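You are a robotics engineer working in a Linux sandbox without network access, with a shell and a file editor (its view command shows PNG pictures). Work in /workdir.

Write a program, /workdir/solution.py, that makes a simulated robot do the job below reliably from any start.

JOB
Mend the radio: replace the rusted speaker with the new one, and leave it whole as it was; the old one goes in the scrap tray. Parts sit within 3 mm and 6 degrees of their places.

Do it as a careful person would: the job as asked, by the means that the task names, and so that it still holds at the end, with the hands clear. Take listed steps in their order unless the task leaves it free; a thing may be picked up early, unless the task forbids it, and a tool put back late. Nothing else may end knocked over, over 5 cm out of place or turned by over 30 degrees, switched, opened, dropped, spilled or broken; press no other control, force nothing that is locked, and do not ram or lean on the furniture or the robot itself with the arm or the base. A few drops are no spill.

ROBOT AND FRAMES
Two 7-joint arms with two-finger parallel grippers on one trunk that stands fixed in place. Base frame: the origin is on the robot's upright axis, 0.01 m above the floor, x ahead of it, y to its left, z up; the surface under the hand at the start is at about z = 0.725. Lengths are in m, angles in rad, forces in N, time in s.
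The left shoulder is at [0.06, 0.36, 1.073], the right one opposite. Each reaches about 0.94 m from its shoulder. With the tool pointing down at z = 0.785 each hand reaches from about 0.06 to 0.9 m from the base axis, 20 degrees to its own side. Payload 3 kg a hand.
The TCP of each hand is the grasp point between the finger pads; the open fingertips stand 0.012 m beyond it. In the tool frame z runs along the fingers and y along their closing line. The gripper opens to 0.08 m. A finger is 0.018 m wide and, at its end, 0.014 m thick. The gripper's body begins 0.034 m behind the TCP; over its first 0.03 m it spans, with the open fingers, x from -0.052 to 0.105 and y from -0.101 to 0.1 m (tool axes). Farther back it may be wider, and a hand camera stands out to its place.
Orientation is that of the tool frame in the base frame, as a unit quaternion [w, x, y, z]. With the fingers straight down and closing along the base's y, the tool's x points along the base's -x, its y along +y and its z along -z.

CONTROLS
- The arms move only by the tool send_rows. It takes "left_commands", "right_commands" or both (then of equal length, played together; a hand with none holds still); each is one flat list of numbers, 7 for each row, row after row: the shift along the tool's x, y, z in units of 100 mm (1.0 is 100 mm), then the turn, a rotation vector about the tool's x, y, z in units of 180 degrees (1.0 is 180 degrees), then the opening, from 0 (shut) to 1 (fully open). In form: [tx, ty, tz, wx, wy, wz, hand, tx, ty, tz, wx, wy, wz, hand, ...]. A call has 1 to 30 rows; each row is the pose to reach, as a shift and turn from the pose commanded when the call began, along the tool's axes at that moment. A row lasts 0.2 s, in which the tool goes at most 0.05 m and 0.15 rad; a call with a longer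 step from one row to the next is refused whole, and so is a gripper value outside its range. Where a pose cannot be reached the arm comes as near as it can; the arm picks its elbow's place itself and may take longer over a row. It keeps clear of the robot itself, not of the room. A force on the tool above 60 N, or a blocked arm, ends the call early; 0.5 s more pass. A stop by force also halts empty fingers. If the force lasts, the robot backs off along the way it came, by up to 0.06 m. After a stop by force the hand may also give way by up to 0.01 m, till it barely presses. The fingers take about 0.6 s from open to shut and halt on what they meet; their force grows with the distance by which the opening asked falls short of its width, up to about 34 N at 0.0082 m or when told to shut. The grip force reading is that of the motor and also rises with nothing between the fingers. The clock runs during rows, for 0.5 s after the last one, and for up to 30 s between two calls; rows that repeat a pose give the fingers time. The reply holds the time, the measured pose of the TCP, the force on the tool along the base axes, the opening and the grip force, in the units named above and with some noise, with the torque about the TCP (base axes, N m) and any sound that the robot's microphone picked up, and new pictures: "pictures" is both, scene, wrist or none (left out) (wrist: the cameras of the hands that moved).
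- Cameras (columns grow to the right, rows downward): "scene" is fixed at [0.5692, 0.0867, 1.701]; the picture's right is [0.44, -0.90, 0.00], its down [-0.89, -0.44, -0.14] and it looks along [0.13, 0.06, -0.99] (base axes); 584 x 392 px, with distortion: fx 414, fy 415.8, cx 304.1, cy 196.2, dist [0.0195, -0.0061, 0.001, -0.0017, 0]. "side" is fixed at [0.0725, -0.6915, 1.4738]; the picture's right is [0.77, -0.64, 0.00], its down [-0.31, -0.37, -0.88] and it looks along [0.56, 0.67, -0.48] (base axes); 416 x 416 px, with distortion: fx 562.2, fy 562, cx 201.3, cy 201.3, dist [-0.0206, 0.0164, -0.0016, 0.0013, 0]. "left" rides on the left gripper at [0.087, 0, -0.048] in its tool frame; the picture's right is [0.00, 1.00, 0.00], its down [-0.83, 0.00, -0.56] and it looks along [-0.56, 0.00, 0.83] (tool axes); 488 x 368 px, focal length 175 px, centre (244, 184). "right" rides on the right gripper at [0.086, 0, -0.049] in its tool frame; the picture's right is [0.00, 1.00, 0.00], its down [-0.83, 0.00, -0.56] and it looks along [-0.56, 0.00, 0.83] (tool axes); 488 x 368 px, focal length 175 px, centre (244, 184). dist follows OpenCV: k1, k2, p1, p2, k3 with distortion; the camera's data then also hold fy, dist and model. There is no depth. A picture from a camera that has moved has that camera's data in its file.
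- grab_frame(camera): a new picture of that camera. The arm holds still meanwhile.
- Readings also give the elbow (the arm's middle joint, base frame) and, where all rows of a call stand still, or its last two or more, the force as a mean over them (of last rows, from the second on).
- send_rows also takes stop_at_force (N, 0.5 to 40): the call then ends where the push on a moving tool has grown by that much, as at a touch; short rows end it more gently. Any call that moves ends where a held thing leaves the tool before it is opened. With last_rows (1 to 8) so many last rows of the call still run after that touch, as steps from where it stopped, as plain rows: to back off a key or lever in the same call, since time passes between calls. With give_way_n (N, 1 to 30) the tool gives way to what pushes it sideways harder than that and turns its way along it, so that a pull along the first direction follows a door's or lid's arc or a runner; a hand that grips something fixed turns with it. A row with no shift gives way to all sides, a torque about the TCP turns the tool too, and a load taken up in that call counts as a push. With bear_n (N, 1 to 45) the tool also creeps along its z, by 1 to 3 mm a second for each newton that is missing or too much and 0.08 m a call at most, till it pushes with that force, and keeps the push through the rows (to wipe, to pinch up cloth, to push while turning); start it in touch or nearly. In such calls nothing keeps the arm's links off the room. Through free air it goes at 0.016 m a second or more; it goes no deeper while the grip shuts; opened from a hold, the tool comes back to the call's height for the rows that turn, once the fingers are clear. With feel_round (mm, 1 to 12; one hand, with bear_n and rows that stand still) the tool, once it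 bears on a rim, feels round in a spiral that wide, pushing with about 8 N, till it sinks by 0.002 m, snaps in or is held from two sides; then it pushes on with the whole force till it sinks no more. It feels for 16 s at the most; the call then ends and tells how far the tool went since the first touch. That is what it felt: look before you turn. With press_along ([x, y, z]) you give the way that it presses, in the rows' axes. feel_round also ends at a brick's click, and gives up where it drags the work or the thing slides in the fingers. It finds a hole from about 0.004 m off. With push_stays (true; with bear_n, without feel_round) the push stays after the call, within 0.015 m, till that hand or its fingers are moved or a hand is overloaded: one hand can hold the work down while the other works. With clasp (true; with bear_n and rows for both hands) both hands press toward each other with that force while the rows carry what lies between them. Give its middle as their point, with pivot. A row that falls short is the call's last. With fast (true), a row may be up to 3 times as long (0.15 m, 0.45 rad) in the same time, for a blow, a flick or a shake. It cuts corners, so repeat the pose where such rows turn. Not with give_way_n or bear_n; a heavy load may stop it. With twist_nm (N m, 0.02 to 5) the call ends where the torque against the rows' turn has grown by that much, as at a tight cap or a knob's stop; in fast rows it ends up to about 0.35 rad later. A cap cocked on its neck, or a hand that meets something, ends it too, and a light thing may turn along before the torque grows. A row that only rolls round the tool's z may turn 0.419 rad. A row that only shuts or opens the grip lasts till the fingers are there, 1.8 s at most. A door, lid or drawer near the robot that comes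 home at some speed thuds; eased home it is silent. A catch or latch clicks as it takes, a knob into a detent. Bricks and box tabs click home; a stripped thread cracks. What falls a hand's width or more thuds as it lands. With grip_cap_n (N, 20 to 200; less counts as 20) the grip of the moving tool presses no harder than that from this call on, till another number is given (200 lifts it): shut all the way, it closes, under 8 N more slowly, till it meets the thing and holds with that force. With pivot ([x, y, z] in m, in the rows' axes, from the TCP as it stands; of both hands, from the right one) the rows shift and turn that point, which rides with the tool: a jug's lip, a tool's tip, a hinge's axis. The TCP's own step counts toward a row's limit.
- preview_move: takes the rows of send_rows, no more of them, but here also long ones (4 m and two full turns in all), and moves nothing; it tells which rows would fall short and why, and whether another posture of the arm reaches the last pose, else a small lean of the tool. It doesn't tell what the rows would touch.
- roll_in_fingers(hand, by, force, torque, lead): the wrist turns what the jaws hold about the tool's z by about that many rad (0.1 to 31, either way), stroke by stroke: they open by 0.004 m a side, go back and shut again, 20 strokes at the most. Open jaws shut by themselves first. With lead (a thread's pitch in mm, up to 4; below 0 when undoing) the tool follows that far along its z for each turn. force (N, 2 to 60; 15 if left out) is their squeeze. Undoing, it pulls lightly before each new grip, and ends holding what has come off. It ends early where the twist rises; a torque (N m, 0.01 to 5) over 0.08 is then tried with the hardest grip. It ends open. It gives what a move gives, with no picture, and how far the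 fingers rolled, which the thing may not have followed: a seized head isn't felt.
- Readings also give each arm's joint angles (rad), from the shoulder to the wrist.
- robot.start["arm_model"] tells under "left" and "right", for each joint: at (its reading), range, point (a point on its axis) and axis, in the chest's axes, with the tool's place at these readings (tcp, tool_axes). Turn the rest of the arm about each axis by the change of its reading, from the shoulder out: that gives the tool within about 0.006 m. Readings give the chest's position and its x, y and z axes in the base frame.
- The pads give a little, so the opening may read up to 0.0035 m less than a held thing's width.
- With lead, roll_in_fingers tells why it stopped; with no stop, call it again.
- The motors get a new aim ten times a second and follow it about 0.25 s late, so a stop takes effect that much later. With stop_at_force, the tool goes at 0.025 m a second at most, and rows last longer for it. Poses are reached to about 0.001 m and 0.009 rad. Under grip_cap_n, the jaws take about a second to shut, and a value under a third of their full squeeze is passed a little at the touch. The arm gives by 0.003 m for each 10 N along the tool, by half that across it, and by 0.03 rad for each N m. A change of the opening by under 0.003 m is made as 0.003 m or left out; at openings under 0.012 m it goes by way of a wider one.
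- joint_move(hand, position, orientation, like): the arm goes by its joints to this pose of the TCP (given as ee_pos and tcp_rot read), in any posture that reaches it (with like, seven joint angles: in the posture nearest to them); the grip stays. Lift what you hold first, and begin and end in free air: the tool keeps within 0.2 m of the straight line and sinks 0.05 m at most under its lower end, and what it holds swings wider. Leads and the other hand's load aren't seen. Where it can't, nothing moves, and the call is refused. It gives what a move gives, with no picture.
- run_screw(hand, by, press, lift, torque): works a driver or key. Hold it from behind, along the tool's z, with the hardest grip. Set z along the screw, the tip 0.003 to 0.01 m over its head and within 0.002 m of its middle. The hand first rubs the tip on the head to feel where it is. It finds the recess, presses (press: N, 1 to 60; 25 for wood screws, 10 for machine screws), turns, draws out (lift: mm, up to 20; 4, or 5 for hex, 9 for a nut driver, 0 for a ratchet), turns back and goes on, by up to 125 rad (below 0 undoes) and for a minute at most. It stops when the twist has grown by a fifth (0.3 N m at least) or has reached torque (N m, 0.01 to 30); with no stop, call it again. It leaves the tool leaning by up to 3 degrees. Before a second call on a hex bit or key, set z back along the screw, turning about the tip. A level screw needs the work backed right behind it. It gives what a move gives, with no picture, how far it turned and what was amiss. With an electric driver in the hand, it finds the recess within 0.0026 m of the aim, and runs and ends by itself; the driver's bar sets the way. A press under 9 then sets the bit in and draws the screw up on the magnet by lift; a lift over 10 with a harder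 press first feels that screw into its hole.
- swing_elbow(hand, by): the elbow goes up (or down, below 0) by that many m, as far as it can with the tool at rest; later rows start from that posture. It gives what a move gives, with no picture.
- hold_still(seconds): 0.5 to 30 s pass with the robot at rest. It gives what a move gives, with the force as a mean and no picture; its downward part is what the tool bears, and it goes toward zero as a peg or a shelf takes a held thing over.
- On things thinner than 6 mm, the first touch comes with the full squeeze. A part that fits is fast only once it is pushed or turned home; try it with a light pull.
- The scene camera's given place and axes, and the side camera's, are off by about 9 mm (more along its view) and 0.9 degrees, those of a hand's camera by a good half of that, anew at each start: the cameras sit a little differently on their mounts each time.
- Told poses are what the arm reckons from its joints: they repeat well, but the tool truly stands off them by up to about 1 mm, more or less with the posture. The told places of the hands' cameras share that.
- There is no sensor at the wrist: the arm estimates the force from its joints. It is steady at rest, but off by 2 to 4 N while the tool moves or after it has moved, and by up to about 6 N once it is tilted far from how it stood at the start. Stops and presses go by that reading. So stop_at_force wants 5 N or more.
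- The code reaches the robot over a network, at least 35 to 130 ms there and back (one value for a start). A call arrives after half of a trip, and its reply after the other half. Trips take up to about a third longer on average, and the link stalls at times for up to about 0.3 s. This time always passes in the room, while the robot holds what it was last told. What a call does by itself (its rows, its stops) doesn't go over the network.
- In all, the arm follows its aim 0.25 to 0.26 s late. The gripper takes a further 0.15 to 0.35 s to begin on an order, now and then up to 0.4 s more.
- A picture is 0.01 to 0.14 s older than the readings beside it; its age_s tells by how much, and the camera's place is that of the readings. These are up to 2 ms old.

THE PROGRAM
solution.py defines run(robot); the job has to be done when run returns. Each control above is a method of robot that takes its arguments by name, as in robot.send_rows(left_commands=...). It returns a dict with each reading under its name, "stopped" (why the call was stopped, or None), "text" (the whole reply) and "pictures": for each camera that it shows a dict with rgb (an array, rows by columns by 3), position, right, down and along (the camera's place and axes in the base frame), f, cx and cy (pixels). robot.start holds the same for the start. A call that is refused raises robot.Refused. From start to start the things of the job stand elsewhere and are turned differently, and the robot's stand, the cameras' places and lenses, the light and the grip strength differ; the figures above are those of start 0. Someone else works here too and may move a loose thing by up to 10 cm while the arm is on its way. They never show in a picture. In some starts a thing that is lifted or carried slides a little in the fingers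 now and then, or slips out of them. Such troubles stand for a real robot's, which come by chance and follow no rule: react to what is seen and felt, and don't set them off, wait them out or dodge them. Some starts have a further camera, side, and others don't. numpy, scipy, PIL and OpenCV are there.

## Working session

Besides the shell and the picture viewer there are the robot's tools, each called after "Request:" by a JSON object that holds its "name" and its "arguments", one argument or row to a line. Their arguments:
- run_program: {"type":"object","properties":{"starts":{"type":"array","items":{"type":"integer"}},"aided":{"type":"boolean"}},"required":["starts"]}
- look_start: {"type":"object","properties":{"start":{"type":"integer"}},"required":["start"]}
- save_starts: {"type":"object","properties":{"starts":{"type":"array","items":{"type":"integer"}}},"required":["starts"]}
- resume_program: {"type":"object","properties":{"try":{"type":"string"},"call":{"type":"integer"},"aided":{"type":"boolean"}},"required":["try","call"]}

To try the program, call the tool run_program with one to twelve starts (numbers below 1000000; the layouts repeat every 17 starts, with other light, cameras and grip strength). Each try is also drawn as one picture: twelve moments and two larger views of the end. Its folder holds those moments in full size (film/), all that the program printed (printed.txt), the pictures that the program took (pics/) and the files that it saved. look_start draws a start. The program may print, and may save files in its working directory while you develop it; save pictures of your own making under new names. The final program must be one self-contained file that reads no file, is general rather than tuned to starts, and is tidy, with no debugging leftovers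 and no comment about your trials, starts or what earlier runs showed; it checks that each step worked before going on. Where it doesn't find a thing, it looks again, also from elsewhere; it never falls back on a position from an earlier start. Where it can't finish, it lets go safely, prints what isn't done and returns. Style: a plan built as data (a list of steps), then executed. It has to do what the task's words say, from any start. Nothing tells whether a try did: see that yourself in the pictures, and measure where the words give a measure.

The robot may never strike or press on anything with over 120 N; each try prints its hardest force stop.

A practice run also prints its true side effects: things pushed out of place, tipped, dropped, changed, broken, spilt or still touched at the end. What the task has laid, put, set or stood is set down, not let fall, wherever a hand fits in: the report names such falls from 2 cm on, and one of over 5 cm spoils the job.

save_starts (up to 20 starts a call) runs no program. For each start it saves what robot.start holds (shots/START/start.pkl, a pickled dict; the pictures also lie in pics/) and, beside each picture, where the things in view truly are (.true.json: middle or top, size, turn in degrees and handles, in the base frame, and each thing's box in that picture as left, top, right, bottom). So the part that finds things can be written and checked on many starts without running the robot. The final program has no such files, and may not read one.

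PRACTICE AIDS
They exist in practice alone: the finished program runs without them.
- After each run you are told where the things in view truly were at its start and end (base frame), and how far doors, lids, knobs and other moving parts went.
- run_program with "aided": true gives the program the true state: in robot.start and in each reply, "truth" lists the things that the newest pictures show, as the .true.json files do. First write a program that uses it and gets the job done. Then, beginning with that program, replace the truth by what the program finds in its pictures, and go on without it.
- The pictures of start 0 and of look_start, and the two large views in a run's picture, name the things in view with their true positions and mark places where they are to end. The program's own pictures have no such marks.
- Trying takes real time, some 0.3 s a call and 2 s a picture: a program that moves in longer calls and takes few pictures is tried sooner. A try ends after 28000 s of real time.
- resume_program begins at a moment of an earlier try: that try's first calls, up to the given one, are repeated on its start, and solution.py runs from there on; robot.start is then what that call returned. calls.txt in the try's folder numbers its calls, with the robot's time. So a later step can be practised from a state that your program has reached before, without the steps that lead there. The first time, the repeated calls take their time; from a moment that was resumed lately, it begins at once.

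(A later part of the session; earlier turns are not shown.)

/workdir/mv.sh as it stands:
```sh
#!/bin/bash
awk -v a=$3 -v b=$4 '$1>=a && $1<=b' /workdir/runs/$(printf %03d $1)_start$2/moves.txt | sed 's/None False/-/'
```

```bash
cd /workdir && grep -n "limit" runs/040_start126/log.txt | cut -c1-500; ./mv.sh 40 117 66 190 | grep -E "strain|pull_off|open_to" | cut -c1-170; grep POP runs/040_*/log.txt
```

```text
42:  97       text: ['heard: pop', 'stopped in row 2 (right hand): the force on the tool passed its limit at 74 N (the readings are from after the stop); the commanded pose is now the measured one']
43:  97  !! take out clip: stopped in row 2 (right hand): the force on the tool passed its limit at 74 N (the readings are from after the stop); the commanded pose is now the measured one
80 left open_to 2 - aim (709.7 163.7 800.3 y-96.8 t34.1) pose (709.7 163.6 800.3 y-96.9 t34.2) F -1 0 1.5 w 24.1 j -0.2 0.8 0.4
81 right strain 4 - aim (705.2 121.1 781.9 y83.2 t27.1) pose (705.8 121.3 785.1 y83.2 t27.1) F -3 -2 6.9 w 45.2 j 0.4 1.1 0.2
82 right strain 3 - aim (704.7 120.8 778.7 y83.2 t27.1) pose (705.8 121.4 784.9 y83.1 t27.3) F -3 -1 10.9 w 45.2 j 0.4 1.1 0.2
83 right strain 2 - aim (704.3 120.6 776.9 y83.2 t27.1) pose (705.9 121.4 784.8 y83.1 t27.3) F -4 -2 14.0 w 45.2 j 0.4 1.1 0.2
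84 left strain 2 - aim (709.9 163.9 802.9 y-96.8 t34.2) pose (709.9 163.9 803.3 y-96.9 t34.2) F -2 0 1.4 w 24.1 j -0.2 0.8 0.4
85 left pull_off 1 - aim (709.7 163.7 803.4 y-96.9 t34.2) pose (709.8 164.0 803.6 y-96.9 t34.2) F -1 0 1.5 w 24.1 j -0.2 0.8 0.4
86 right pull_off 8 - aim (704.8 120.8 815.9 y83.2 t27.0) pose (705.0 120.7 814.7 y83.1 t27.0) F 0 -0 -0.7 w 45.2 j 0.4 1.0 0.2
91 left open_to 2 - aim (625.1 234.7 751.4 y-96.4 t34.2) pose (625.4 234.7 751.4 y-96.3 t34.2) F -0 -0 1.9 w 40.3 j -0.4 0.8 0.5
106 right open_to 2 - aim (701.9 91.4 787.8 y83.3 t35.0) pose (702.1 91.4 787.9 y83.3 t35.0) F -1 -2 -0.7 w 53.4 j 0.3 1.1 0.4
107 left strain 4 - aim (705.2 122.9 792.9 y-96.7 t40.0) pose (705.3 123.0 797.4 y-96.6 t39.9) F -5 -0 13.9 w 0.0 j -0.3 0.9 0.6
108 right strain 2 - aim (702.0 91.3 789.5 y83.3 t35.0) pose (702.1 91.4 787.9 y83.3 t35.0) F 1 -1 -4.5 w 53.4 j 0.3 1.1 0.4
109 left strain 2 - aim (704.4 122.9 790.1 y-96.7 t40.0) pose (705.3 123.0 797.4 y-96.6 t39.8) F -3 -1 17.3 w 0.0 j -0.3 0.9 0.6
110 left strain 2 - aim (704.0 122.7 788.6 y-96.7 t40.0) pose (705.3 123.0 797.4 y-96.6 t40.0) F -5 -0 21.7 w 0.0 j -0.3 0.9 0.6
111 right strain 1 - aim (702.0 90.8 790.7 y83.3 t35.0) pose (702.1 91.5 787.9 y83.3 t35.0) F 1 -3 -10.0 w 53.4 j 0.3 1.1 0.4
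112 left strain 2 - aim (703.3 122.6 785.8 y-96.7 t40.0) pose (705.3 123.1 797.3 y-96.7 t39.9) F -6 1 28.0 w 0.0 j -0.3 0.9 0.6
113 right strain 2 - aim (702.2 90.4 793.3 y83.3 t35.0) pose (701.8 91.2 787.9 y83.1 t35.0) F 5 1 -16.7 w 53.4 j 0.3 1.1 0.4
114 left strain 3 - aim (702.3 122.7 781.7 y-96.7 t40.0) pose (705.2 122.8 797.3 y-96.9 t40.3) F -7 -0 36.9 w 0.0 j -0.3 0.9 0.6
115 right strain 2 - aim (703.1 90.5 795.9 y83.3 t35.0) pose (701.8 91.1 787.9 y83.1 t35.0) F 4 0 -19.3 w 53.4 j 0.3 1.1 0.4
116 left strain 2 - aim (701.3 122.7 779.2 y-96.7 t40.0) pose (705.1 122.8 797.3 y-96.8 t40.1) F -4 -1 40.3 w 0.0 j -0.3 0.9 0.6
117 left strain 1 - aim (700.6 122.5 778.0 y-96.7 t40.0) pose (705.1 122.7 797.3 y-96.8 t40.1) F -5 -1 42.1 w 0.0 j -0.3 0.9 0.6
118 right strain 2 - aim (703.8 90.5 798.3 y83.3 t35.0) pose (701.8 91.1 787.9 y83.1 t35.0) F 2 -0 -24.0 w 53.4 j 0.3 1.1 0.4
119 left strain 3 - aim (699.8 122.3 775.0 y-96.7 t40.0) pose (705.1 122.7 797.3 y-96.8 t40.2) F -4 -2 47.9 w 0.0 j -0.3 0.9 0.6
120 right strain 2 - aim (704.2 90.5 800.8 y83.3 t35.0) pose (701.8 91.1 788.0 y83.1 t35.0) F 4 0 -27.4 w 53.4 j 0.3 1.1 0.4
121 left strain 2 - aim (699.2 122.1 773.3 y-96.7 t40.0) pose (705.0 122.7 797.2 y-96.7 t40.1) F -4 -0 52.0 w 0.0 j -0.3 0.9 0.6
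122 right strain 2 - aim (704.9 90.6 803.1 y83.3 t35.0) pose (701.7 91.1 788.0 y83.1 t35.0) F 3 -1 -30.3 w 53.4 j 0.3 1.1 0.4
134 left open_to 2 - aim (698.5 65.5 785.1 y-98.0 t0.1) pose (698.5 65.3 785.2 y-98.2 t0.0) F -1 0 1.0 w 53.6 j 0.3 0.9 0.2
138 left open_to 2 - aim (652.0 -48.6 751.3 y-96.5 t0.0) pose (652.2 -48.6 751.3 y-96.5 t0.0) F -0 0 1.3 w 69.6 j 0.5 1.0 0.2
151 left open_to 2 - aim (706.4 133.9 786.6 y-96.8 t34.0) pose (706.5 134.0 786.3 y-96.8 t34.0) F -0 0 2.2 w 26.1 j -0.2 0.9 0.5
152 right strain 4 - aim (702.1 98.1 780.8 y83.3 t36.0) pose (702.5 98.1 785.2 y83.3 t36.0) F -2 -1 8.2 w 45.5 j 0.3 1.1 0.4
153 right strain 2 - aim (701.8 98.0 778.1 y83.3 t36.0) pose (702.6 98.2 785.0 y83.3 t36.1) F -4 -1 11.6 w 45.5 j 0.2 1.1 0.4
154 right strain 2 - aim (701.2 97.8 776.5 y83.3 t36.0) pose (702.6 98.2 784.8 y83.2 t36.2) F -3 0 14.7 w 45.5 j 0.2 1.1 0.4
155 left strain 2 - aim (706.4 133.9 788.3 y-96.7 t34.0) pose (706.3 133.8 786.3 y-96.7 t34.0) F 3 -0 -4.0 w 26.1 j -0.2 0.9 0.5
156 right strain 3 - aim (700.7 97.8 772.9 y83.3 t36.0) pose (702.5 98.4 784.8 y83.2 t36.2) F -4 -2 20.1 w 45.5 j 0.2 1.1 0.4
157 right strain 2 - aim (700.0 97.6 771.1 y83.3 t36.0) pose (702.5 98.4 784.6 y83.3 t36.3) F -4 -0 22.9 w 45.5 j 0.2 1.1 0.4
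158 left strain 2 - aim (706.9 133.9 790.5 y-96.7 t34.0) pose (706.2 133.8 786.3 y-96.7 t33.9) F 5 -0 -8.8 w 26.1 j -0.2 0.9 0.5
159 right strain 3 - aim (699.4 97.5 767.8 y83.3 t36.0) pose (702.4 98.4 784.3 y83.4 t36.4) F -6 -1 28.3 w 45.5 j 0.2 1.1 0.5
160 right strain 2 - aim (698.5 97.4 766.3 y83.3 t36.0) pose (702.4 98.4 784.3 y83.4 t36.4) F -3 -0 29.6 w 45.5 j 0.2 1.1 0.5
161 left strain 2 - aim (707.7 133.8 792.9 y-96.7 t34.0) pose (706.2 133.8 786.3 y-96.7 t33.9) F 2 1 -13.2 w 26.1 j -0.2 0.9 0.5
162 right strain 3 - aim (697.9 97.4 763.0 y83.3 t36.0) pose (702.2 98.2 783.6 y83.3 t36.6) F -3 1 33.8 w 45.5 j 0.2 1.1 0.5
163 right strain 2 - aim (697.5 97.5 761.2 y83.3 t36.0) pose (702.2 98.2 783.4 y83.3 t36.6) F -4 0 37.4 w 45.5 j 0.2 1.1 0.5
164 left strain 2 - aim (708.1 133.9 795.1 y-96.7 t34.0) pose (706.2 133.8 786.3 y-96.7 t33.9) F 4 0 -18.0 w 26.1 j -0.2 0.9 0.5
165 right strain 3 - aim (696.7 97.5 758.1 y83.3 t36.0) pose (702.2 98.2 783.1 y83.2 t36.7) F -6 -2 42.7 w 45.5 j 0.2 1.1 0.5
166 right strain 2 - aim (695.8 97.2 756.9 y83.3 t36.0) pose (702.2 98.3 783.1 y83.2 t36.8) F -4 -0 43.7 w 45.5 j 0.2 1.1 0.5
167 left strain 2 - aim (708.8 134.0 797.5 y-96.7 t34.0) pose (706.2 133.9 786.3 y-96.6 t33.9) F 2 1 -23.2 w 26.1 j -0.2 0.9 0.5
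168 right strain 3 - aim (695.2 97.1 753.7 y83.3 t36.0) pose (702.2 98.2 782.9 y83.3 t36.9) F -3 -0 48.2 w 45.5 j 0.2 1.1 0.5
169 right strain 2 - aim (694.7 97.1 752.0 y83.3 t36.0) pose (702.1 98.2 782.8 y83.3 t36.9) F -2 1 49.3 w 45.5 j 0.2 1.1 0.5
170 right strain 1 - aim (694.4 97.2 750.7 y83.3 t36.0) pose (701.4 98.4 782.4 y83.2 t36.9) F -7 -2 54.3 w 47.0 j 0.2 1.1 0.5
171 left strain 2 - aim (709.6 134.3 798.8 y-96.7 t34.0) pose (706.3 133.8 786.4 y-96.6 t33.9) F 2 -0 -25.1 w 26.1 j -0.2 0.9 0.5
172 left strain 2 - aim (709.9 134.3 801.3 y-96.7 t34.0) pose (706.3 133.8 786.4 y-96.6 t33.9) F 4 -1 -29.2 w 26.1 j -0.2 0.9 0.5
173 left strain 2 - aim (710.6 134.2 803.7 y-96.7 t34.0) pose (706.4 133.9 786.4 y-96.6 t33.9) F 5 1 -36.5 w 26.1 j -0.2 0.9 0.5
174 left strain 2 - aim (711.3 134.3 806.2 y-96.7 t34.0) pose (706.6 133.8 786.7 y-96.7 t33.8) F 5 0 -39.9 w 26.1 j -0.2 0.9 0.5
175 left strain 2 - aim (712.1 134.3 808.6 y-96.7 t34.0) pose (706.9 133.9 789.3 y-96.6 t33.5) F 6 0 -43.0 w 26.1 j -0.2 0.9 0.5
176 left pull_off 6 - aim (706.5 134.0 789.3 y-96.8 t34.0) pose (706.5 134.4 787.8 y-96.7 t34.2) F 4 1 -7.8 w 26.1 j -0.2 0.9 0.5
177 right pull_off 13 - aim (702.3 98.1 816.6 y83.4 t36.0) pose (702.3 99.0 809.0 y83.3 t35.5) F 0 -3 -22.6 w 45.8 j 0.2 1.0 0.4
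183 left open_to 2 - aim (673.0 582.1 757.9 y-96.4 t34.1) pose (672.8 581.9 757.9 y-96.4 t34.0) F -0 0 1.9 w 42.3 j -0.8 1.0 0.4
runs/040_start117/log.txt:  88  POP clip -1.6
runs/040_start117/log.txt: 179  POP chassis -43.0
runs/040_start124/log.txt:  71  POP clip -2.2
runs/040_start124/log.txt:  99  POP battery -12.7
runs/040_start124/log.txt: 138  POP chassis -31.9
runs/040_start126/log.txt: 166  POP battery -35.0
runs/040_start126/log.txt: 203  POP chassis -22.7
runs/040_start130/log.txt:  86  POP clip -3.9
runs/040_start130/log.txt: 116  POP battery -22.1
runs/040_start130/log.txt: 155  POP chassis -36.6
```

```bash
cd /workdir && cat src/e_search.py src/e_spinch.py src/b_shapes.py
```

```text
# ---------------------------------------------------------------- searching for a thing that lies any way up

Clue = namedtuple('Clue', 'view rays reach gains known')
Lie = namedtuple('Lie', 'credit edges colours pose')
SQUARE_TURNS = motion([(0, 0, 0, *turn) for turn in Rotation.create_group('O').as_rotvec(degrees=True)])


def squared(pose):
    """A pose turned so that the nearest of its axes is plumb."""
    axis = pose[:3, np.abs(pose[2, :3]).argmax()]
    return at(*pose[:3, 3]) @ swing(axis, (0, 0, np.sign(axis[2]))) @ at(*-pose[:3, 3]) @ pose


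class Search:
    """Looks for a thing in that part of some pictures which the known things leave unexplained."""

    HEIGHTS = np.arange(5, 70, 14)

    def __init__(self, bench, thing, views):
        self.bench, self.thing, self.views = bench, bench.whole(thing), views
        self.others, self.seat = bench.standing(thing), bench.seat(thing.name)
        self.from_middle = inv(self.thing.middle) @ thing.size
        relief = bench.relief(self.others)
        self.known = widen(np.uint8(bench.bare | (relief > 0)), 6) * bench.table_top()
        self.lowest, self.highest = bench.table - widen(-relief, 2), bench.table + widen(relief, 2)

    def clue(self, view, points):
        """For rays toward these points: what each solid's colour would gain over what is known."""
        rays, pixels = unit(points - view.eye), view.project(points)
        reach, expected, _ = cast(view.eye, rays, self.others + view.hands)
        to_table = (self.bench.table - 1 - view.eye[2]) / np.minimum(rays[:, 2], -1e-3)
        reach = np.minimum(reach, to_table)
        ends = view.eye + reach[:, None] * rays
        shows = {colour: view.read(view.colour_maps, LAYER.get('shaded ' + colour, layer), pixels)
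                 for colour, layer in LAYER.items()}
        explained = sum((expected == colour) * shown for colour, shown in shows.items())
        in_radio = np.all(np.abs(carry(inv(self.bench.radio.frame), ends)) < (30, 70, 16), 1)
        explained[in_radio & (expected == self.thing.shape.colour)] *= 0.35
        explained[(expected == 'silver') & (shows['grey'] == 1)] *= 0.35
        colours = [solid.colour for solid in self.thing.shape.solids]
        shows['any'] = np.maximum(shows[colours[0]], explained)
        gains = np.array([np.maximum(shows[colour], 0.35) - explained for colour in colours])
        reach *= view.inside(pixels) & (expected != 'hand')
        return Clue(view, *map(np.float32, (rays, reach, gains, self.known[self.bench.cells(ends)])))

    def clues_round(self, place):
        points = self.bench.random.normal(place, 0.5 * self.thing.radius + 4, (1800, 3))
        return [self.clue(view, points) for view in self.views]

    def places(self, near, within=240):
        """The likeliest places of its middle."""
        bench, spread = self.bench, self.thing.radius / self.bench.CELL
        distance = norm(bench.AREA - near[:2], axis=2)
        merit = np.zeros((len(self.HEIGHTS), *distance.shape), np.float32)
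        for layer, height in zip(merit, self.HEIGHTS):
            points = bench.plane(height)[distance < within]
            seen, own, alike = sums = np.zeros((3, *distance.shape), np.float32)
            for view in self.views:
                clue = self.clue(view, points)
                shown = clue.reach > norm(points - view.eye, axis=1) - 3
                gain = shown * np.maximum(clue.gains[0] - 0.25, -0.1)
                sums[:, distance < within] += [shown, gain * clue.known, gain]
            layer[:] = (cv2.GaussianBlur(own / np.maximum(seen, 2.5), (0, 0), spread / 3)
                        - cv2.GaussianBlur(alike / np.maximum(seen, 2.5), (0, 0), spread))
        merit *= (distance < within) * np.exp(-distance / within)
        places, least = [], max(0.4 * merit.max(), 0.04)
        while len(places) < 4 and merit.max() > least:
            layer, row, column = np.unravel_index(merit.argmax(), merit.shape)
            places.append(bench.plane(self.HEIGHTS[layer])[row, column])
            merit[:, norm(bench.AREA - places[-1][:2], axis=2) < self.thing.radius] = 0
        return places

    def colour_gain(self, clues, middles, some=slice(None)):
        """For poses of its middle: how well it explains the colours, less for hovering or being sunk."""
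        frames = middles @ self.from_middle
        back, total = np.float32(inv(frames)), 0
        for view, rays, reach, gains, known in clues:
            origins = np.float32(carry(back, view.eye[None])).transpose(2, 0, 1)
            local = back[:, :3, :3].transpose(1, 0, 2) @ rays[some].T
            nearest, gain = reach[some], 0
            for solid, gained in zip(self.thing.shape.solids, gains[:, some] * known[some]):
                start = enter(solid, origins, local)[0]
                gain, nearest = np.where(start < nearest, gained, gain), np.minimum(start, nearest)
            total += gain.mean(1) / len(clues)
        points = carry(frames, self.thing.shape.corner[::5])
        cells = self.bench.cells(points)
        sunk, hovering = (self.lowest[cells] - points[..., 2]).max(1), (points[..., 2] - self.highest[cells]).min(1)
        return total - 0.015 * np.maximum(np.maximum(sunk, hovering) - 2, 0)

    def edge_gain(self, middles, first=0):
        """For poses of its middle: how much of what faces the cameras lies on edges."""
        shape, frames, total = self.thing.shape, middles @ self.from_middle, 0
        some = slice(first, None, len(shape.corner) // 70 + 1)
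        edges = Outline(shape.corner[some], shape.tangent[some], 1)
        for view in self.views:
            sight = carry(inv(frames), view.eye[None]) - edges.points
            shows = np.maximum(*((sight * face[some]).sum(2) for face in (shape.face_a, shape.face_b))) > 0
            found = view.edges_at(*view.trace(inv(view.camera) @ frames, edges))
            total += (found * shows).sum(1) / np.maximum(shows.sum(1), 10) / len(self.views)
        return total

    def climb(self, clues, place):
        """From each of the square ways to lie, goes by random steps toward a better match; best first."""
        def merit(middles, quarter):
            flat = middles.reshape(-1, 4, 4)
            gain = self.colour_gain(clues, flat, slice(quarter, None, 4)) + 0.5 * self.edge_gain(flat, quarter)
            return gain.reshape(middles.shape[:-2])

        radius, sides = self.thing.radius, self.thing.shape.high - self.thing.shape.low
        stride = np.array([radius] * 3 + [*57 / np.sqrt(np.maximum(1 - unit(sides) ** 2, 0.16))])
        starts = at(*place) @ lattice(None, None, None, None, None, (45, 15)) @ SQUARE_TURNS[:, None]
        middles = starts[np.arange(len(starts)), merit(starts, 0).argmax(1)]
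        for turn, share in enumerate(np.geomspace(0.3, 0.015, 36)):
            steps = share * stride * self.bench.random.normal(size=(len(middles), 24, 6))
            steps[:, 0] = 0
            best = np.argsort(-merit(middles[:, None] @ motion(steps), turn % 4))[:, :4, None]
            middles = middles @ motion([0.4, 0.3, 0.2, 0.1] @ np.take_along_axis(steps, best, 1))
        return middles[np.argsort(-merit(middles, 0) - merit(middles, 2))]

    def polish(self, clues, middle, tilt):
        """Lays the outline on the edges, tilting it by about that much at most."""
        for reaches in ((5, 4, 3), (2.5, 2, 1.5)):
            trial, pivot = self.thing.moved_to(middle @ inv(self.thing.middle)), at(*middle[:3, 3])
            sightings = [(view, outline(trial, view.eye, self.others + view.hands)) for view in self.views]

            def to_cameras(steps):
                frame = pivot @ motion(steps) @ inv(pivot) @ trial.frame
                return [inv(view.camera) @ frame for view in self.views]

            steps, shares = fit(sightings, to_cameras, (2, 2, 2, tilt, tilt, 5), reaches)
            middle = pivot @ motion(steps) @ inv(pivot) @ middle
        lengths = [edges.weights @ view.inside(view.project(carry(trial.frame, edges.points)))
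                   for view, edges in sightings]
        credit = np.mean(np.subtract(shares, 0.65) * lengths) / (2 * trial.radius)
        colours = self.colour_gain(clues, middle[None])[0]
        pose = middle @ inv(trial.middle)
        distance, angle = apart(self.thing.pose, pose)
        odds = 0.04 * (tilt == 0) + 0.15 * (max(apart(self.seat, pose)) < 3)
        odds -= np.clip(distance / 600 - 0.1, 0, 0.2) + angle / 6000 * (not trial.shape.symmetric)
        return Lie(credit + colours + odds, np.mean(shares), colours, pose)

    def best_lie(self, near):
        """The thing's pose, or None; of equal matches, one that is seated, square or near its last pose."""
        places, lies = self.places(near), [Lie(0, 0, 0, None)]
        seated = self.seat @ self.thing.middle
        if norm(seated[:2, 3] - near[:2]) < 100:
            lies.append(self.polish(self.clues_round(seated[:3, 3]), seated, 0))
        if self.thing.shape.round:
            cavity = carry(self.bench.radio.frame, np.array([(0, y, 14) for y in (-36, -12, 12, 36)]))
            places += [place for place in cavity if norm(place[:2] - near[:2]) < 100]
        for count, place in enumerate(places):
            if count > 1 and max(lie.credit for lie in lies) > 0.55:
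                break
            clues = self.clues_round(place)
            middles = self.climb(clues, place)
            upright = middles[:, 2, 2] > 0
            for middle in (*middles[upright][:6], *middles[~upright][:6]):
                lies += [self.polish(clues, middle, 5), self.polish(clues, squared(middle), 0)]
        best = max(lies, key=lambda lie: lie.credit)
        by_edges = best.credit > 0.15 and best.edges > 0.5 and best.colours > 0.09
        by_colours = best.colours > 0.36 and best.edges > (0.2 if self.thing.shape.round else 0.45)
        return best.pose if by_edges or by_colours else None

# ---------------------------------------------------------------- gripping a thing that lies any way up

Pinch = namedtuple('Pinch', 'cost tool width opening depth')
FROM_BELOW = 110  # a tool that is turned further than this from a thing's top holds it upside down


def free_travel(tools, points, things, margin=0):
    """How far each tool can go along its z before one of these points on it meets a thing."""
    starts, travel = carry(tools @ at(z=-200), points), np.full(len(tools), 400.0)
    for thing in things:
        back = inv(thing.frame)
        origins, rays = carry(back, starts).T, (back[:3, :3] @ tools[:, :3, 2].T)[:, None]
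        for solid in thing.shape.solids:
            if solid.colour != 'any':
                grown = solid._replace(low=solid.low - margin, high=solid.high + margin)
                travel = np.minimum(travel, enter(grown, origins, rays)[0].min(0))
    return travel - 200


def opposite_faces(thing):
    """For each pair of faces: their normal, their distance and points midway between them."""
    for solid in thing.shape.solids:
        half = (solid.high - solid.low) / 2
        if solid.colour == 'any' or half.min() < 0.5:
            continue
        sides = [(spin, 0) for spin in range(0, 180, 15)] if solid.round else [(0, 0), (0, 1)]
        for spin, axis in [*sides, (0, 2)]:
            frame = thing.frame @ at(*solid.low + half, spin)
            extents = half * ((0, 0, 1) if solid.round and axis == 0 else np.arange(3) != axis)
            points = np.array(list(itertools.product(*(np.linspace(-e, e, int(e + 1.9)) for e in extents))))
            if solid.round:
                points = points[norm(points[:, :2], axis=1) <= half[0]]
            yield unit(frame[:3, axis]), 2 * thing.scale * half[axis], carry(frame, points)


def approaches(normal, points):
    """Tool poses from above that close along a normal, with the fingertips level with the first points."""
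    tools = []
    for closing, lean in itertools.product((normal, -normal), (0, 12, -12, 24, -24, 35, -36, -50)):
        turn = pointing_down(np.degrees(np.arctan2(-closing[0], closing[1])), lean)
        turn = swing(turn[:3, 1], closing) @ turn
        x, y, z = carry(inv(turn), points).T
        for along in np.linspace(x.min() - 3, x.max() + 3, 3 + 2 * int(np.ptp(x) / 16)):
            tools.append(turn @ at(along, y[0], z[np.abs(x - along) < 6].min() - fingertip_depth(0)))
    return np.array(tools)


def pinches(thing, obstacles, floor):
    """The ways to take a thing between two fingers among obstacles, best first."""
    found = []
    for normal, width, points in opposite_faces(thing):
        if width > 68 or abs(normal[2]) > 0.75:
            continue
        tools = approaches(normal, points)
        local = inv(thing.pose) @ tools
        slant, turned = (np.degrees(np.arccos(np.clip(-poses[:, 2, 2], -1, 1))) for poses in (tools, local))
        cost = 0.15 * slant + 0.3 * np.abs((inv(local) @ thing.middle)[:, 0, 3])
        cost += np.where(turned < FROM_BELOW, 0.3 * np.maximum(turned - 25, 0), 30 + 0.2 * (180 - turned))
        cost += 6 * (np.ptp(points @ thing.pose[:3, 2]) < 5) + 10 * np.abs(local[:, 2, 1])
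        for play in (14, 9, 5):
            hand = np.concatenate([hand_points(width + play), hand_points(width + 2)])
            to_floor = (carry(tools, hand)[..., 2].min(1) - floor - 1 - slant / 15) / -tools[:, 2, 2]
            depth = reduce(np.minimum, (free_travel(tools, hand, obstacles, 1.2), to_floor,
                                        free_travel(tools, hand, [thing]) - 0.7, 9))
            total = cost + 3 * np.maximum(7.5 - depth, 0) + 70 / play
            found += [Pinch(total[k], tools[k], width, width + play, depth[k]) for k in np.flatnonzero(depth > 4)]
    return sorted(found, key=lambda pinch: pinch.cost)
# The radio's frame: x across it, y toward the antenna, z up from under the middle of its cavity.
# These are its proportions; its size is measured.
HOUSING = Shape(
    box(30.5, 70.5, (0.5, 3), 'black'),
    box((-31.6, -30), (-71.4, 73), (0, 38.4), 'black', 1.2),
    box((30, 31.6), (-71.4, 73), (0, 38.4), 'black', 1.2),
    box(31.6, (-71.4, -70), (0, 38.4), 'black', 1.2),
    box(31.7, (69.7, 91.3), (0, 51.8), 'black', 3),
    box(5.8, (76.7, 84.6), (51.8, 59), 'black', 0.6),
    box((12.5, 24.7), (103, 178), (20.6, 32.8), 'black', 6),
    box((-27, -13), (84, 111), (19.7, 33.7), 'black', 7),
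    box((-8.5, 4), (85, 110), (20.5, 33), 'black', 6),
    box((-34.4, -31), (-0.1, 30), (24.6, 34.3), 'orange', 0.7),
    box(19.9, (18.3, 56), (6.4, 8.4), 'silver'),
    box((-31.7, -31.6), (-56.8, -15.5), (23.7, 33.2), 'silver'))
FITTINGS = Shape(  # inside the housing; they hardly show, but fingers would meet them
    box(22, (-53.3, -9.3), (3, 8), 'black'),
    *[box(30, y, (3, 17), 'black') for y in ((-70, -63.5), (63.5, 70))],
    *[box(x, y, (3, 31.8), 'black') for x in ((-30, -23.6), (23.6, 30)) for y in ((-70, -62), (62, 70))])
CLIP = Shape(
    box(13.05, (-55.7, 35.5), (0, 2.8), 'orange', 0.5),
    box(13.1, (35.5, 55.7), (0, 11.8), 'orange', 1),
    box(6.6, (40.8, 50.2), (-0.05, 0.05), 'any'))
BATTERY = Shape(
    box(29.1, 44, (0, 17.3), 'grey', 3.1),
    box(3.8, (-33.5, -8.5), (17.2, 17.35), 'silver'))
CHASSIS = Shape(
    box(29.15, 68.8, (0, 3), 'silver', 0.4),
    box(14, (20.2, 57.2), (1, 20), 'silver', 1.5))
CAN = Shape(
    box(13.8, 16.9, (9, 10.8), 'brass'),
    *[box(x, 16.9, (0, 9.1), 'brass') for x in ((-13.8, -11.3), (11.3, 13.8))],
    *[box(13.8, y, (0, 9.1), 'brass') for y in ((-16.9, -14.4), (14.4, 16.9))],
    box(11.35, 14.45, (-0.05, 0.05), 'any'))
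BOARD = Shape(
    box(28.4, 61, (0, 2), 'green'),
    box(22.4, 68.2, (0, 2), 'green'),
    box(11.15, 14.3, (1, 10.7), 'black', 0.8),
    box((-12.3, -2.5), (-45.3, -35.7), (1.9, 2.05), 'black'),
    box((6.3, 14.5), (-46.3, -38.7), (1.9, 2.05), 'black'),
    box((-1.7, 12.7), (39.3, 53.2), (1.9, 2.05), 'black'))
RING = Shape(
    drum(20.4, (0, 1.8), 'silver', 0.3),
    drum(15.05, (1.8, 9.6), 'silver', 0.3),
    drum(11.7, (-0.05, 9.65), 'any'))
NEW_SPEAKER, OLD_SPEAKER = (Shape(drum(20.3, (0, 4), colour), drum(11, (4, 12.5), colour))
                            for colour in ('silver', 'rust'))
HOLDER = Shape(
    box(45.1, 107.3, (-8, 0), 'blue', 1),
    box((-44.5, -32.9), 50.4, (0, 13.9), 'blue', 1),
    box((32.9, 44.5), 50.4, (0, 13.9), 'blue', 1),
    box(25.3, (-84.5, -72.4), (0, 6.1), 'blue', 1),
    box(25.3, (92.4, 104.8), (0, 6.1), 'blue', 1),
    box(12.5, 130, (-7.9, -5), 'any'))

# One finger in the tool's frame, y counted from its pad: what it hides, and its sharp edges.
FINGER = Shape(
    box(10, (-1, 15.5), (-8, 10), 'hand'),
    box(10, (7, 22), (-15, -5), 'hand'),
    box(10, (10, 28), (-23, -14), 'hand'),
    box(12, (6, 32), (-40, -22), 'hand'))
PALM = Shape(box(18, 100, (-70, -35), 'hand'))
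FINGER_EDGES = [
    ((9, 9.1, -5), (9, 9.1, 7.5)), ((9, 14, -5), (9, 14, 7.5)), ((9, 1, 9), (9, 13, 9)),
    ((-9, 1, -5.9), (-9, 7, -5.9)), ((-7, 8.4, -5.9), (7, 8.4, -5.9)),
    ((9, 16.4, -8), (9, 25.1, -21)), ((-9, 8.6, -8), (-9, 15.35, -21))]
FINGER_WHITE = [(11.5, -3), (11.5, 0), (11.5, 3), (11.5, 6), (15, -10), (18, -14), (20, -17)]
CAMERA_PLACE, CAMERA_ELEVATION = np.array([87, 0, -48]), 56

TABLE_HEIGHT = 733  # a first guess
TRAY_FLOOR, TRAY_RIM, HOLDER_FLOOR = 4, 22, 8
LEDGE_DISTANCE = 32.2  # from the speaker's middle
LOOKOUTS = np.array([(740, 600), (750, 420), (750, 240), (740, 60), (700, -120)])


def tray_shape(a, b):
    walls = [(a, (b - 4, b)), (a, (-b, 4 - b)), ((a - 4, a), b), ((-a, 4 - a), b)]
    return Shape(box(a, b, (0, TRAY_FLOOR), 'red'), *[box(x, y, (0, TRAY_RIM), 'red') for x, y in walls])


# y: where along the thing; floor: the height on it that the fingertips stay above; yaw: the tool's.
Grip = namedtuple('Grip', 'y floor width yaw lean', defaults=(0,))
# A snap fit is pulled by one hand's grip while the other's fingers, so far apart, hold the radio down.
Snap = namedtuple('Snap', 'puller pull down')
# home: y and z in the radio; entry: how far above that its guides begin;
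# grips: the first is the one to fit it with; base: the loose part under it; hugs: it fits round that.
Part = namedtuple('Part', 'shape home entry grips snap base hugs', defaults=(None, None, False))

RADIO_GRIP = Grip(42, 23, 64, -90)
PARTS = {
    'clip': Part(CLIP, (35.3, 52), 7, [Grip(45.6, 3, 20.2, 0), Grip(45.6, 2, 26.2, -90)],
                 Snap('left', Grip(46, 1, 26.2, -90, 34), Grip(38, 38.4, 48, 90, 27))),
    'battery': Part(BATTERY, (-24.6, 34.7), 17, [Grip(0, 5, 58, -90)],
                    Snap('right', Grip(28, 5, 58, 90, 35), Grip(35, 51.8, 0, -90, 40))),
    'chassis': Part(CHASSIS, (0, 31.8), 7, [Grip(33, 7.2, 28, -90), Grip(38.7, 5, 37, 0)],
                    Snap('left', Grip(49, 7, 28, -90, 34), Grip(13, 38.4, 48, 90, 36)), base='can'),
    'can': Part(CAN, (0, 19), 9, [Grip(0, 2.5, 33.8, 0), Grip(0, 1, 27.6, -90)], base='board', hugs=True),
    'board': Part(BOARD, (0, 17), 22, [Grip(0, 3, 28.2, 0), Grip(0, 3, 22.3, -90)], base='ring'),
    'ring': Part(RING, (-31.3, 7), 9, [Grip(0, 1.8, 30, 0)], base='new speaker', hugs=True),
    'old speaker': Part(OLD_SPEAKER, (-31.3, 3), 5, [Grip(0, 4, 21.7, 0)]),
    'new speaker': Part(NEW_SPEAKER, (-31.3, 3), 5, [Grip(0, 4, 21.7, 0)]),
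}
SNAP_FITS = ['chassis', 'battery', 'clip']  # from the inside out
```

```bash
cd /workdir && ./mv.sh 40 117 174 192 | cut -c1-170; awk '$1>=120 && $1<=195' runs/040_start117/log.txt | cut -c1-200; ls dev; sed -n 172,180p runs/040_start117/calls.txt; cat dev/x_slip.py
```

```text
174 left strain 2 - aim (711.3 134.3 806.2 y-96.7 t34.0) pose (706.6 133.8 786.7 y-96.7 t33.8) F 5 0 -39.9 w 26.1 j -0.2 0.9 0.5
175 left strain 2 - aim (712.1 134.3 808.6 y-96.7 t34.0) pose (706.9 133.9 789.3 y-96.6 t33.5) F 6 0 -43.0 w 26.1 j -0.2 0.9 0.5
176 left pull_off 6 - aim (706.5 134.0 789.3 y-96.8 t34.0) pose (706.5 134.4 787.8 y-96.7 t34.2) F 4 1 -7.8 w 26.1 j -0.2 0.9 0.5
177 right pull_off 13 - aim (702.3 98.1 816.6 y83.4 t36.0) pose (702.3 99.0 809.0 y83.3 t35.5) F 0 -3 -22.6 w 45.8 j 0.2 1.0 0.4
178 right stand_by 16 - aim (620.5 -480.1 953.9 y45.1 t0.1) pose (621.5 -480.2 952.8 y45.2 t0.3) F 1 -0 -0.3 w 45.8 j -0.2 0.2 -0.1
179 left rise 8 - aim (706.4 134.0 820.4 y-96.8 t34.0) pose (706.1 134.0 821.2 y-96.7 t34.0) F -1 -0 1.3 w 26.1 j -0.2 0.8 0.6
180 left travel 30 - aim (674.2 550.3 790.5 y-96.5 t34.0) pose (673.5 550.2 791.1 y-96.3 t34.0) F -2 -1 1.0 w 26.1 j -0.8 0.9 0.4
181 left travel 4 - aim (673.1 582.2 772.4 y-96.5 t34.1) pose (672.8 582.6 772.5 y-96.4 t34.2) F -2 0 1.0 w 26.1 j -0.8 1.0 0.4
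182 left rise 6 7 True aim (673.1 582.2 757.9 y-96.5 t34.1) pose (673.3 582.6 757.9 y-96.5 t34.0) F -1 0 3.0 w 26.1 j -0.8 1.0 0.4
183 left open_to 2 - aim (673.0 582.1 757.9 y-96.4 t34.1) pose (672.8 581.9 757.9 y-96.4 t34.0) F -0 0 1.9 w 42.3 j -0.8 1.0 0.4
184 left advance 6 - aim (675.9 607.1 795.2 y-96.4 t34.0) pose (675.9 606.9 795.2 y-96.4 t34.0) F -1 -0 1.1 w 42.3 j -0.8 1.0 0.4
186 left travel 15 - aim (700.8 88.0 837.9 y-6.6 t0.1) pose (700.3 88.1 838.3 y-6.5 t0.4) F -1 -0 1.6 w 47.3 j 0.5 0.7 -0.1
188 left poise 1 - aim (708.3 86.5 837.9 y-7.7 t0.1) pose (707.9 86.3 838.0 y-7.7 t0.5) F -1 0 0.8 w 47.3 j 0.5 0.8 -0.1
189 left poise 12 9 False aim (708.4 86.5 778.3 y-7.7 t0.1) pose (708.3 86.2 777.9 y-7.7 t0.2) F 1 0 1.3 w 47.3 j 0.5 0.9 -0.1
191 left rise 4 7 False aim (708.4 86.4 767.7 y-7.7 t0.1) pose (708.3 86.1 768.1 y-7.7 t0.1) F -1 0 1.9 w 47.3 j 0.5 0.9 -0.1
192 left open_to 2 - aim (708.3 86.2 767.7 y-7.7 t0.1) pose (708.3 85.9 767.7 y-7.7 t0.2) F -2 -0 2.1 w 31.6 j 0.5 0.9 -0.1
 123       text: ['heard: pop', 'stopped in row 2 (right hand): the held thing left the tool; the commanded pose is now the measured one']
 123  !! take out battery: the load slipped in the right hand
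 124      text: ['stopped in row 1 (right hand): the held thing left the tool; the commanded pose is now the measured one']
 124  !! take out battery: stopped in row 1 (right hand): the held thing left the tool; the commanded pose is now the measured one
 129  track v28 radio True (701.0 88.2 734.4 y-7.2 t0.0) single [-0.13 -0.17  0.09 -0.27] joint [-0.32 -0.16 -0.45] e0.09 c0.36 e0.78 c0.73 TRUE d[1.1 1.2 0.2] yaw-0.2 tilt 0
 129  track v28 battery True (698.4 65.7 767.1 y-8.0 t0.0) single [ 0.24  0.53  0.04 -0.78] joint [ 0.23  0.54 -0.83] e0.68 c0.89 e0.68 c0.93 TRUE d[ 0.4  1.7 -0.7] yaw-1.0 tilt 0
 131  settle left 0 [ 0.13 -0.17  0.61 -0.01 -0.16  0.14] aim [ 0.09 -0.12  0.43 -0.01 -0.11  0.1 ] spare 100
 132  still v29 radio True e0.79 c0.55 TRUE d[1.1 1.2 0.2] yaw-0.2 tilt 0
 134  grasp battery left (0, 5, 58, -90, 0) dw -1.1 off [ 0.34 -0.1   0.36]
 137   let_go battery (652.2 -48.3 734.4 y-6.5 t0.0) held at [-0.   -0.   -1.17  0.   -0.    0.01] push 0.7
 140   still v30 battery True e0.59 c0.86 TRUE d[0.2 1.7 0.6] yaw-1.5 tilt 0
 140  track v30 battery True (651.4 -53.8 734.4 y-6.0 t0.0) single [-0.26  0.77 -0.03  0.53] joint [-0.2  -5.64  0.51] e0.09 c0.58 e0.53 c0.92 TRUE d[-0.6 -3.8  0.6] yaw-1.0 tilt 0
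 140  == STEP take out chassis t=238 real 207 cpu 14
 142   track v31 radio True (701.1 88.0 734.4 y-6.6 t0.0) single [ 0.08 -0.2   0.02  0.51] joint [ 0.05 -0.2   0.53] e0.60 c0.82 e0.72 c0.88 TRUE d[-0.4  1.   0.2] yaw+0.4 tilt 0
 146    settle right 0 [ 0.53 -0.24  0.96 -0.32 -0.09  0.01] aim [ 0.37 -0.16  0.67 -0.22 -0.06  0.01] spare 75
 147   touch_down right dz 0.2
 149   settle left 0 [-0.46  0.15 -0.1  -0.28  0.03 -0.06] aim [-0.32  0.11 -0.07 -0.19  0.02 -0.04] spare 130
 151   grasp chassis left (49, 7, 28, -90, 34) dw -0.3 off [-0.5  -0.07 -0.48]
 175       text: ['heard: pop']
 179  POP chassis -43.0
 182   let_go chassis (668.1 536.5 734.4 y-6.5 t0.0) held at [ 0.24  0.02  1.56  0.04 -0.53  0.04] push 3.0
 185   still v32 chassis True e0.95 c0.83 TRUE d[-0.9  3.5 -0.2] yaw-0.5 tilt 0
 185  track v32 chassis True (667.6 534.8 734.4 y-7.2 t0.0) single [-0.25 -2.41  0.2  -0.72] joint [-0.24 -1.78 -0.72] e0.87 c0.86 e0.95 c0.81 TRUE d[-1.4  1.8 -0.2] yaw-1.2 tilt 0
 185  == STEP take out can t=315 real 295 cpu 14
 187  track v33 radio True (705.7 86.0 734.4 y-8.2 t0.0) single [ 4.82 -1.36 -0.07 -1.55] joint [ 4.84 -1.36 -1.56] e0.23 c0.39 e0.75 c0.68 TRUE d[0.6 2.  0.2] yaw-0.2 tilt 0
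 187  track v33 can True (708.4 86.6 752.3 y-7.7 t0.0) single [2.58 0.98 0.01 0.38] joint [2.57 0.95 0.53] e0.89 c0.83 e0.75 c0.80 TRUE d[ 2.4  0.6 -1.6] yaw+0.3 tilt 2
 189  settle left 0 [-0.04  0.43 -0.61 -0.02 -0.23 -0.01] aim [-0.03  0.3  -0.42 -0.01 -0.16 -0.01] spare 97
 190  still v34 radio True e0.76 c0.72 TRUE d[0.6 2.  0.2] yaw-0.2 tilt 0
 192  grasp can left (0, 2.5, 33.8, 0, 0) dw -0.3 off [-0.01  0.73  0.02]
 195   let_go can (620.1 88.3 734.4 y-6.5 t0.0) held at [-0.07  0.03 -1.38  0.09  0.24 -0.16] push 0.7
check.py
d1.py
d2.py
d3.py
d4.py
dims.py
drift.py
drops.py
e1.py
e2.py
e3.py
e3a.py
e3b.py
e3c.py
e3d.py
e3e.py
e3f.py
e3g.py
e3h.py
ed.py
f1.py
f2.py
f3.py
f4.py
g1.py
g2.py
g3.py
g4.py
g5.py
g6.py
g7.py
g8.py
h1.py
h2.py
hist.py
lib.py
log.py
raw.py
restore.py
sink.py
sv.py
sv2.py
t10.py
t6.py
t6.sh
t7.py
t8.py
t9.py
tmpv.py
vis.py
x_cavity.py
x_cling.py
x_drop.py
x_noise.py
x_slip.py
172 286.5 s send_rows
173 287.5 s send_rows
174 288.6 s send_rows
175 289.6 s send_rows
176 291.4 s send_rows
177 294.7 s send_rows
178 299.3 s send_rows
179 301.5 s send_rows
180 308.4 s send_rows

# ---- practice only: lets go of loads at random moments
_P=dict(rate=0.3,most=2,only=None); _N=Counter(); _send=Arm.send
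def _slipping(arm,poses,touch):
    job=_S['job']; thing=job and job.held_by(arm)
    rng=_S.setdefault('rng',np.random.default_rng(int(abs(arm.robot.start['left_ee_pos'][0])*1e5)+_P.get('seed',0)+int(arm.robot.start['pictures']['left']['rgb'].sum()%1000)))
    who=_sys._getframe(3).f_code.co_name
    who=_sys._getframe(4).f_code.co_name if who=='rise' else who
    if (thing and arm.load is not None and not touch and who in('travel','lift') and _N[thing.name]<_P['most']
            and (not _P['only'] or thing.name in _P['only']) and rng.random()<_P['rate']*(0.4 if who=='lift' else 1)):
        _N[thing.name]+=1; k=min(int(rng.integers(len(poses))),24); ps=(list(poses)+[poses[-1]]*6)[:k+6]
        rows=[[*steps_of(inv(arm.aim)@p)/[100,100,100,180,180,180],min(1,(arm.width+5)/80) if k<=i<k+4 else 0] for i,p in enumerate(ps)]
        arm.read(arm.robot.send_rows(**{arm.side+'_commands':np.ravel(rows).tolist()})); arm.aim=arm.pose
        _p('INJECT',thing.name,who,k,len(poses))
        _send(arm,[arm.aim]*2,None)
        poses=poses[k+6:] or poses[-1:]
    return _send(arm,poses,touch)
Arm.send=_slipping
_print=print
def print(*a): (_p('!!',*a) if 'slipped' in str(a[0]) or str(a[0]).startswith(('still','lower_into')) else _print(*a))
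```

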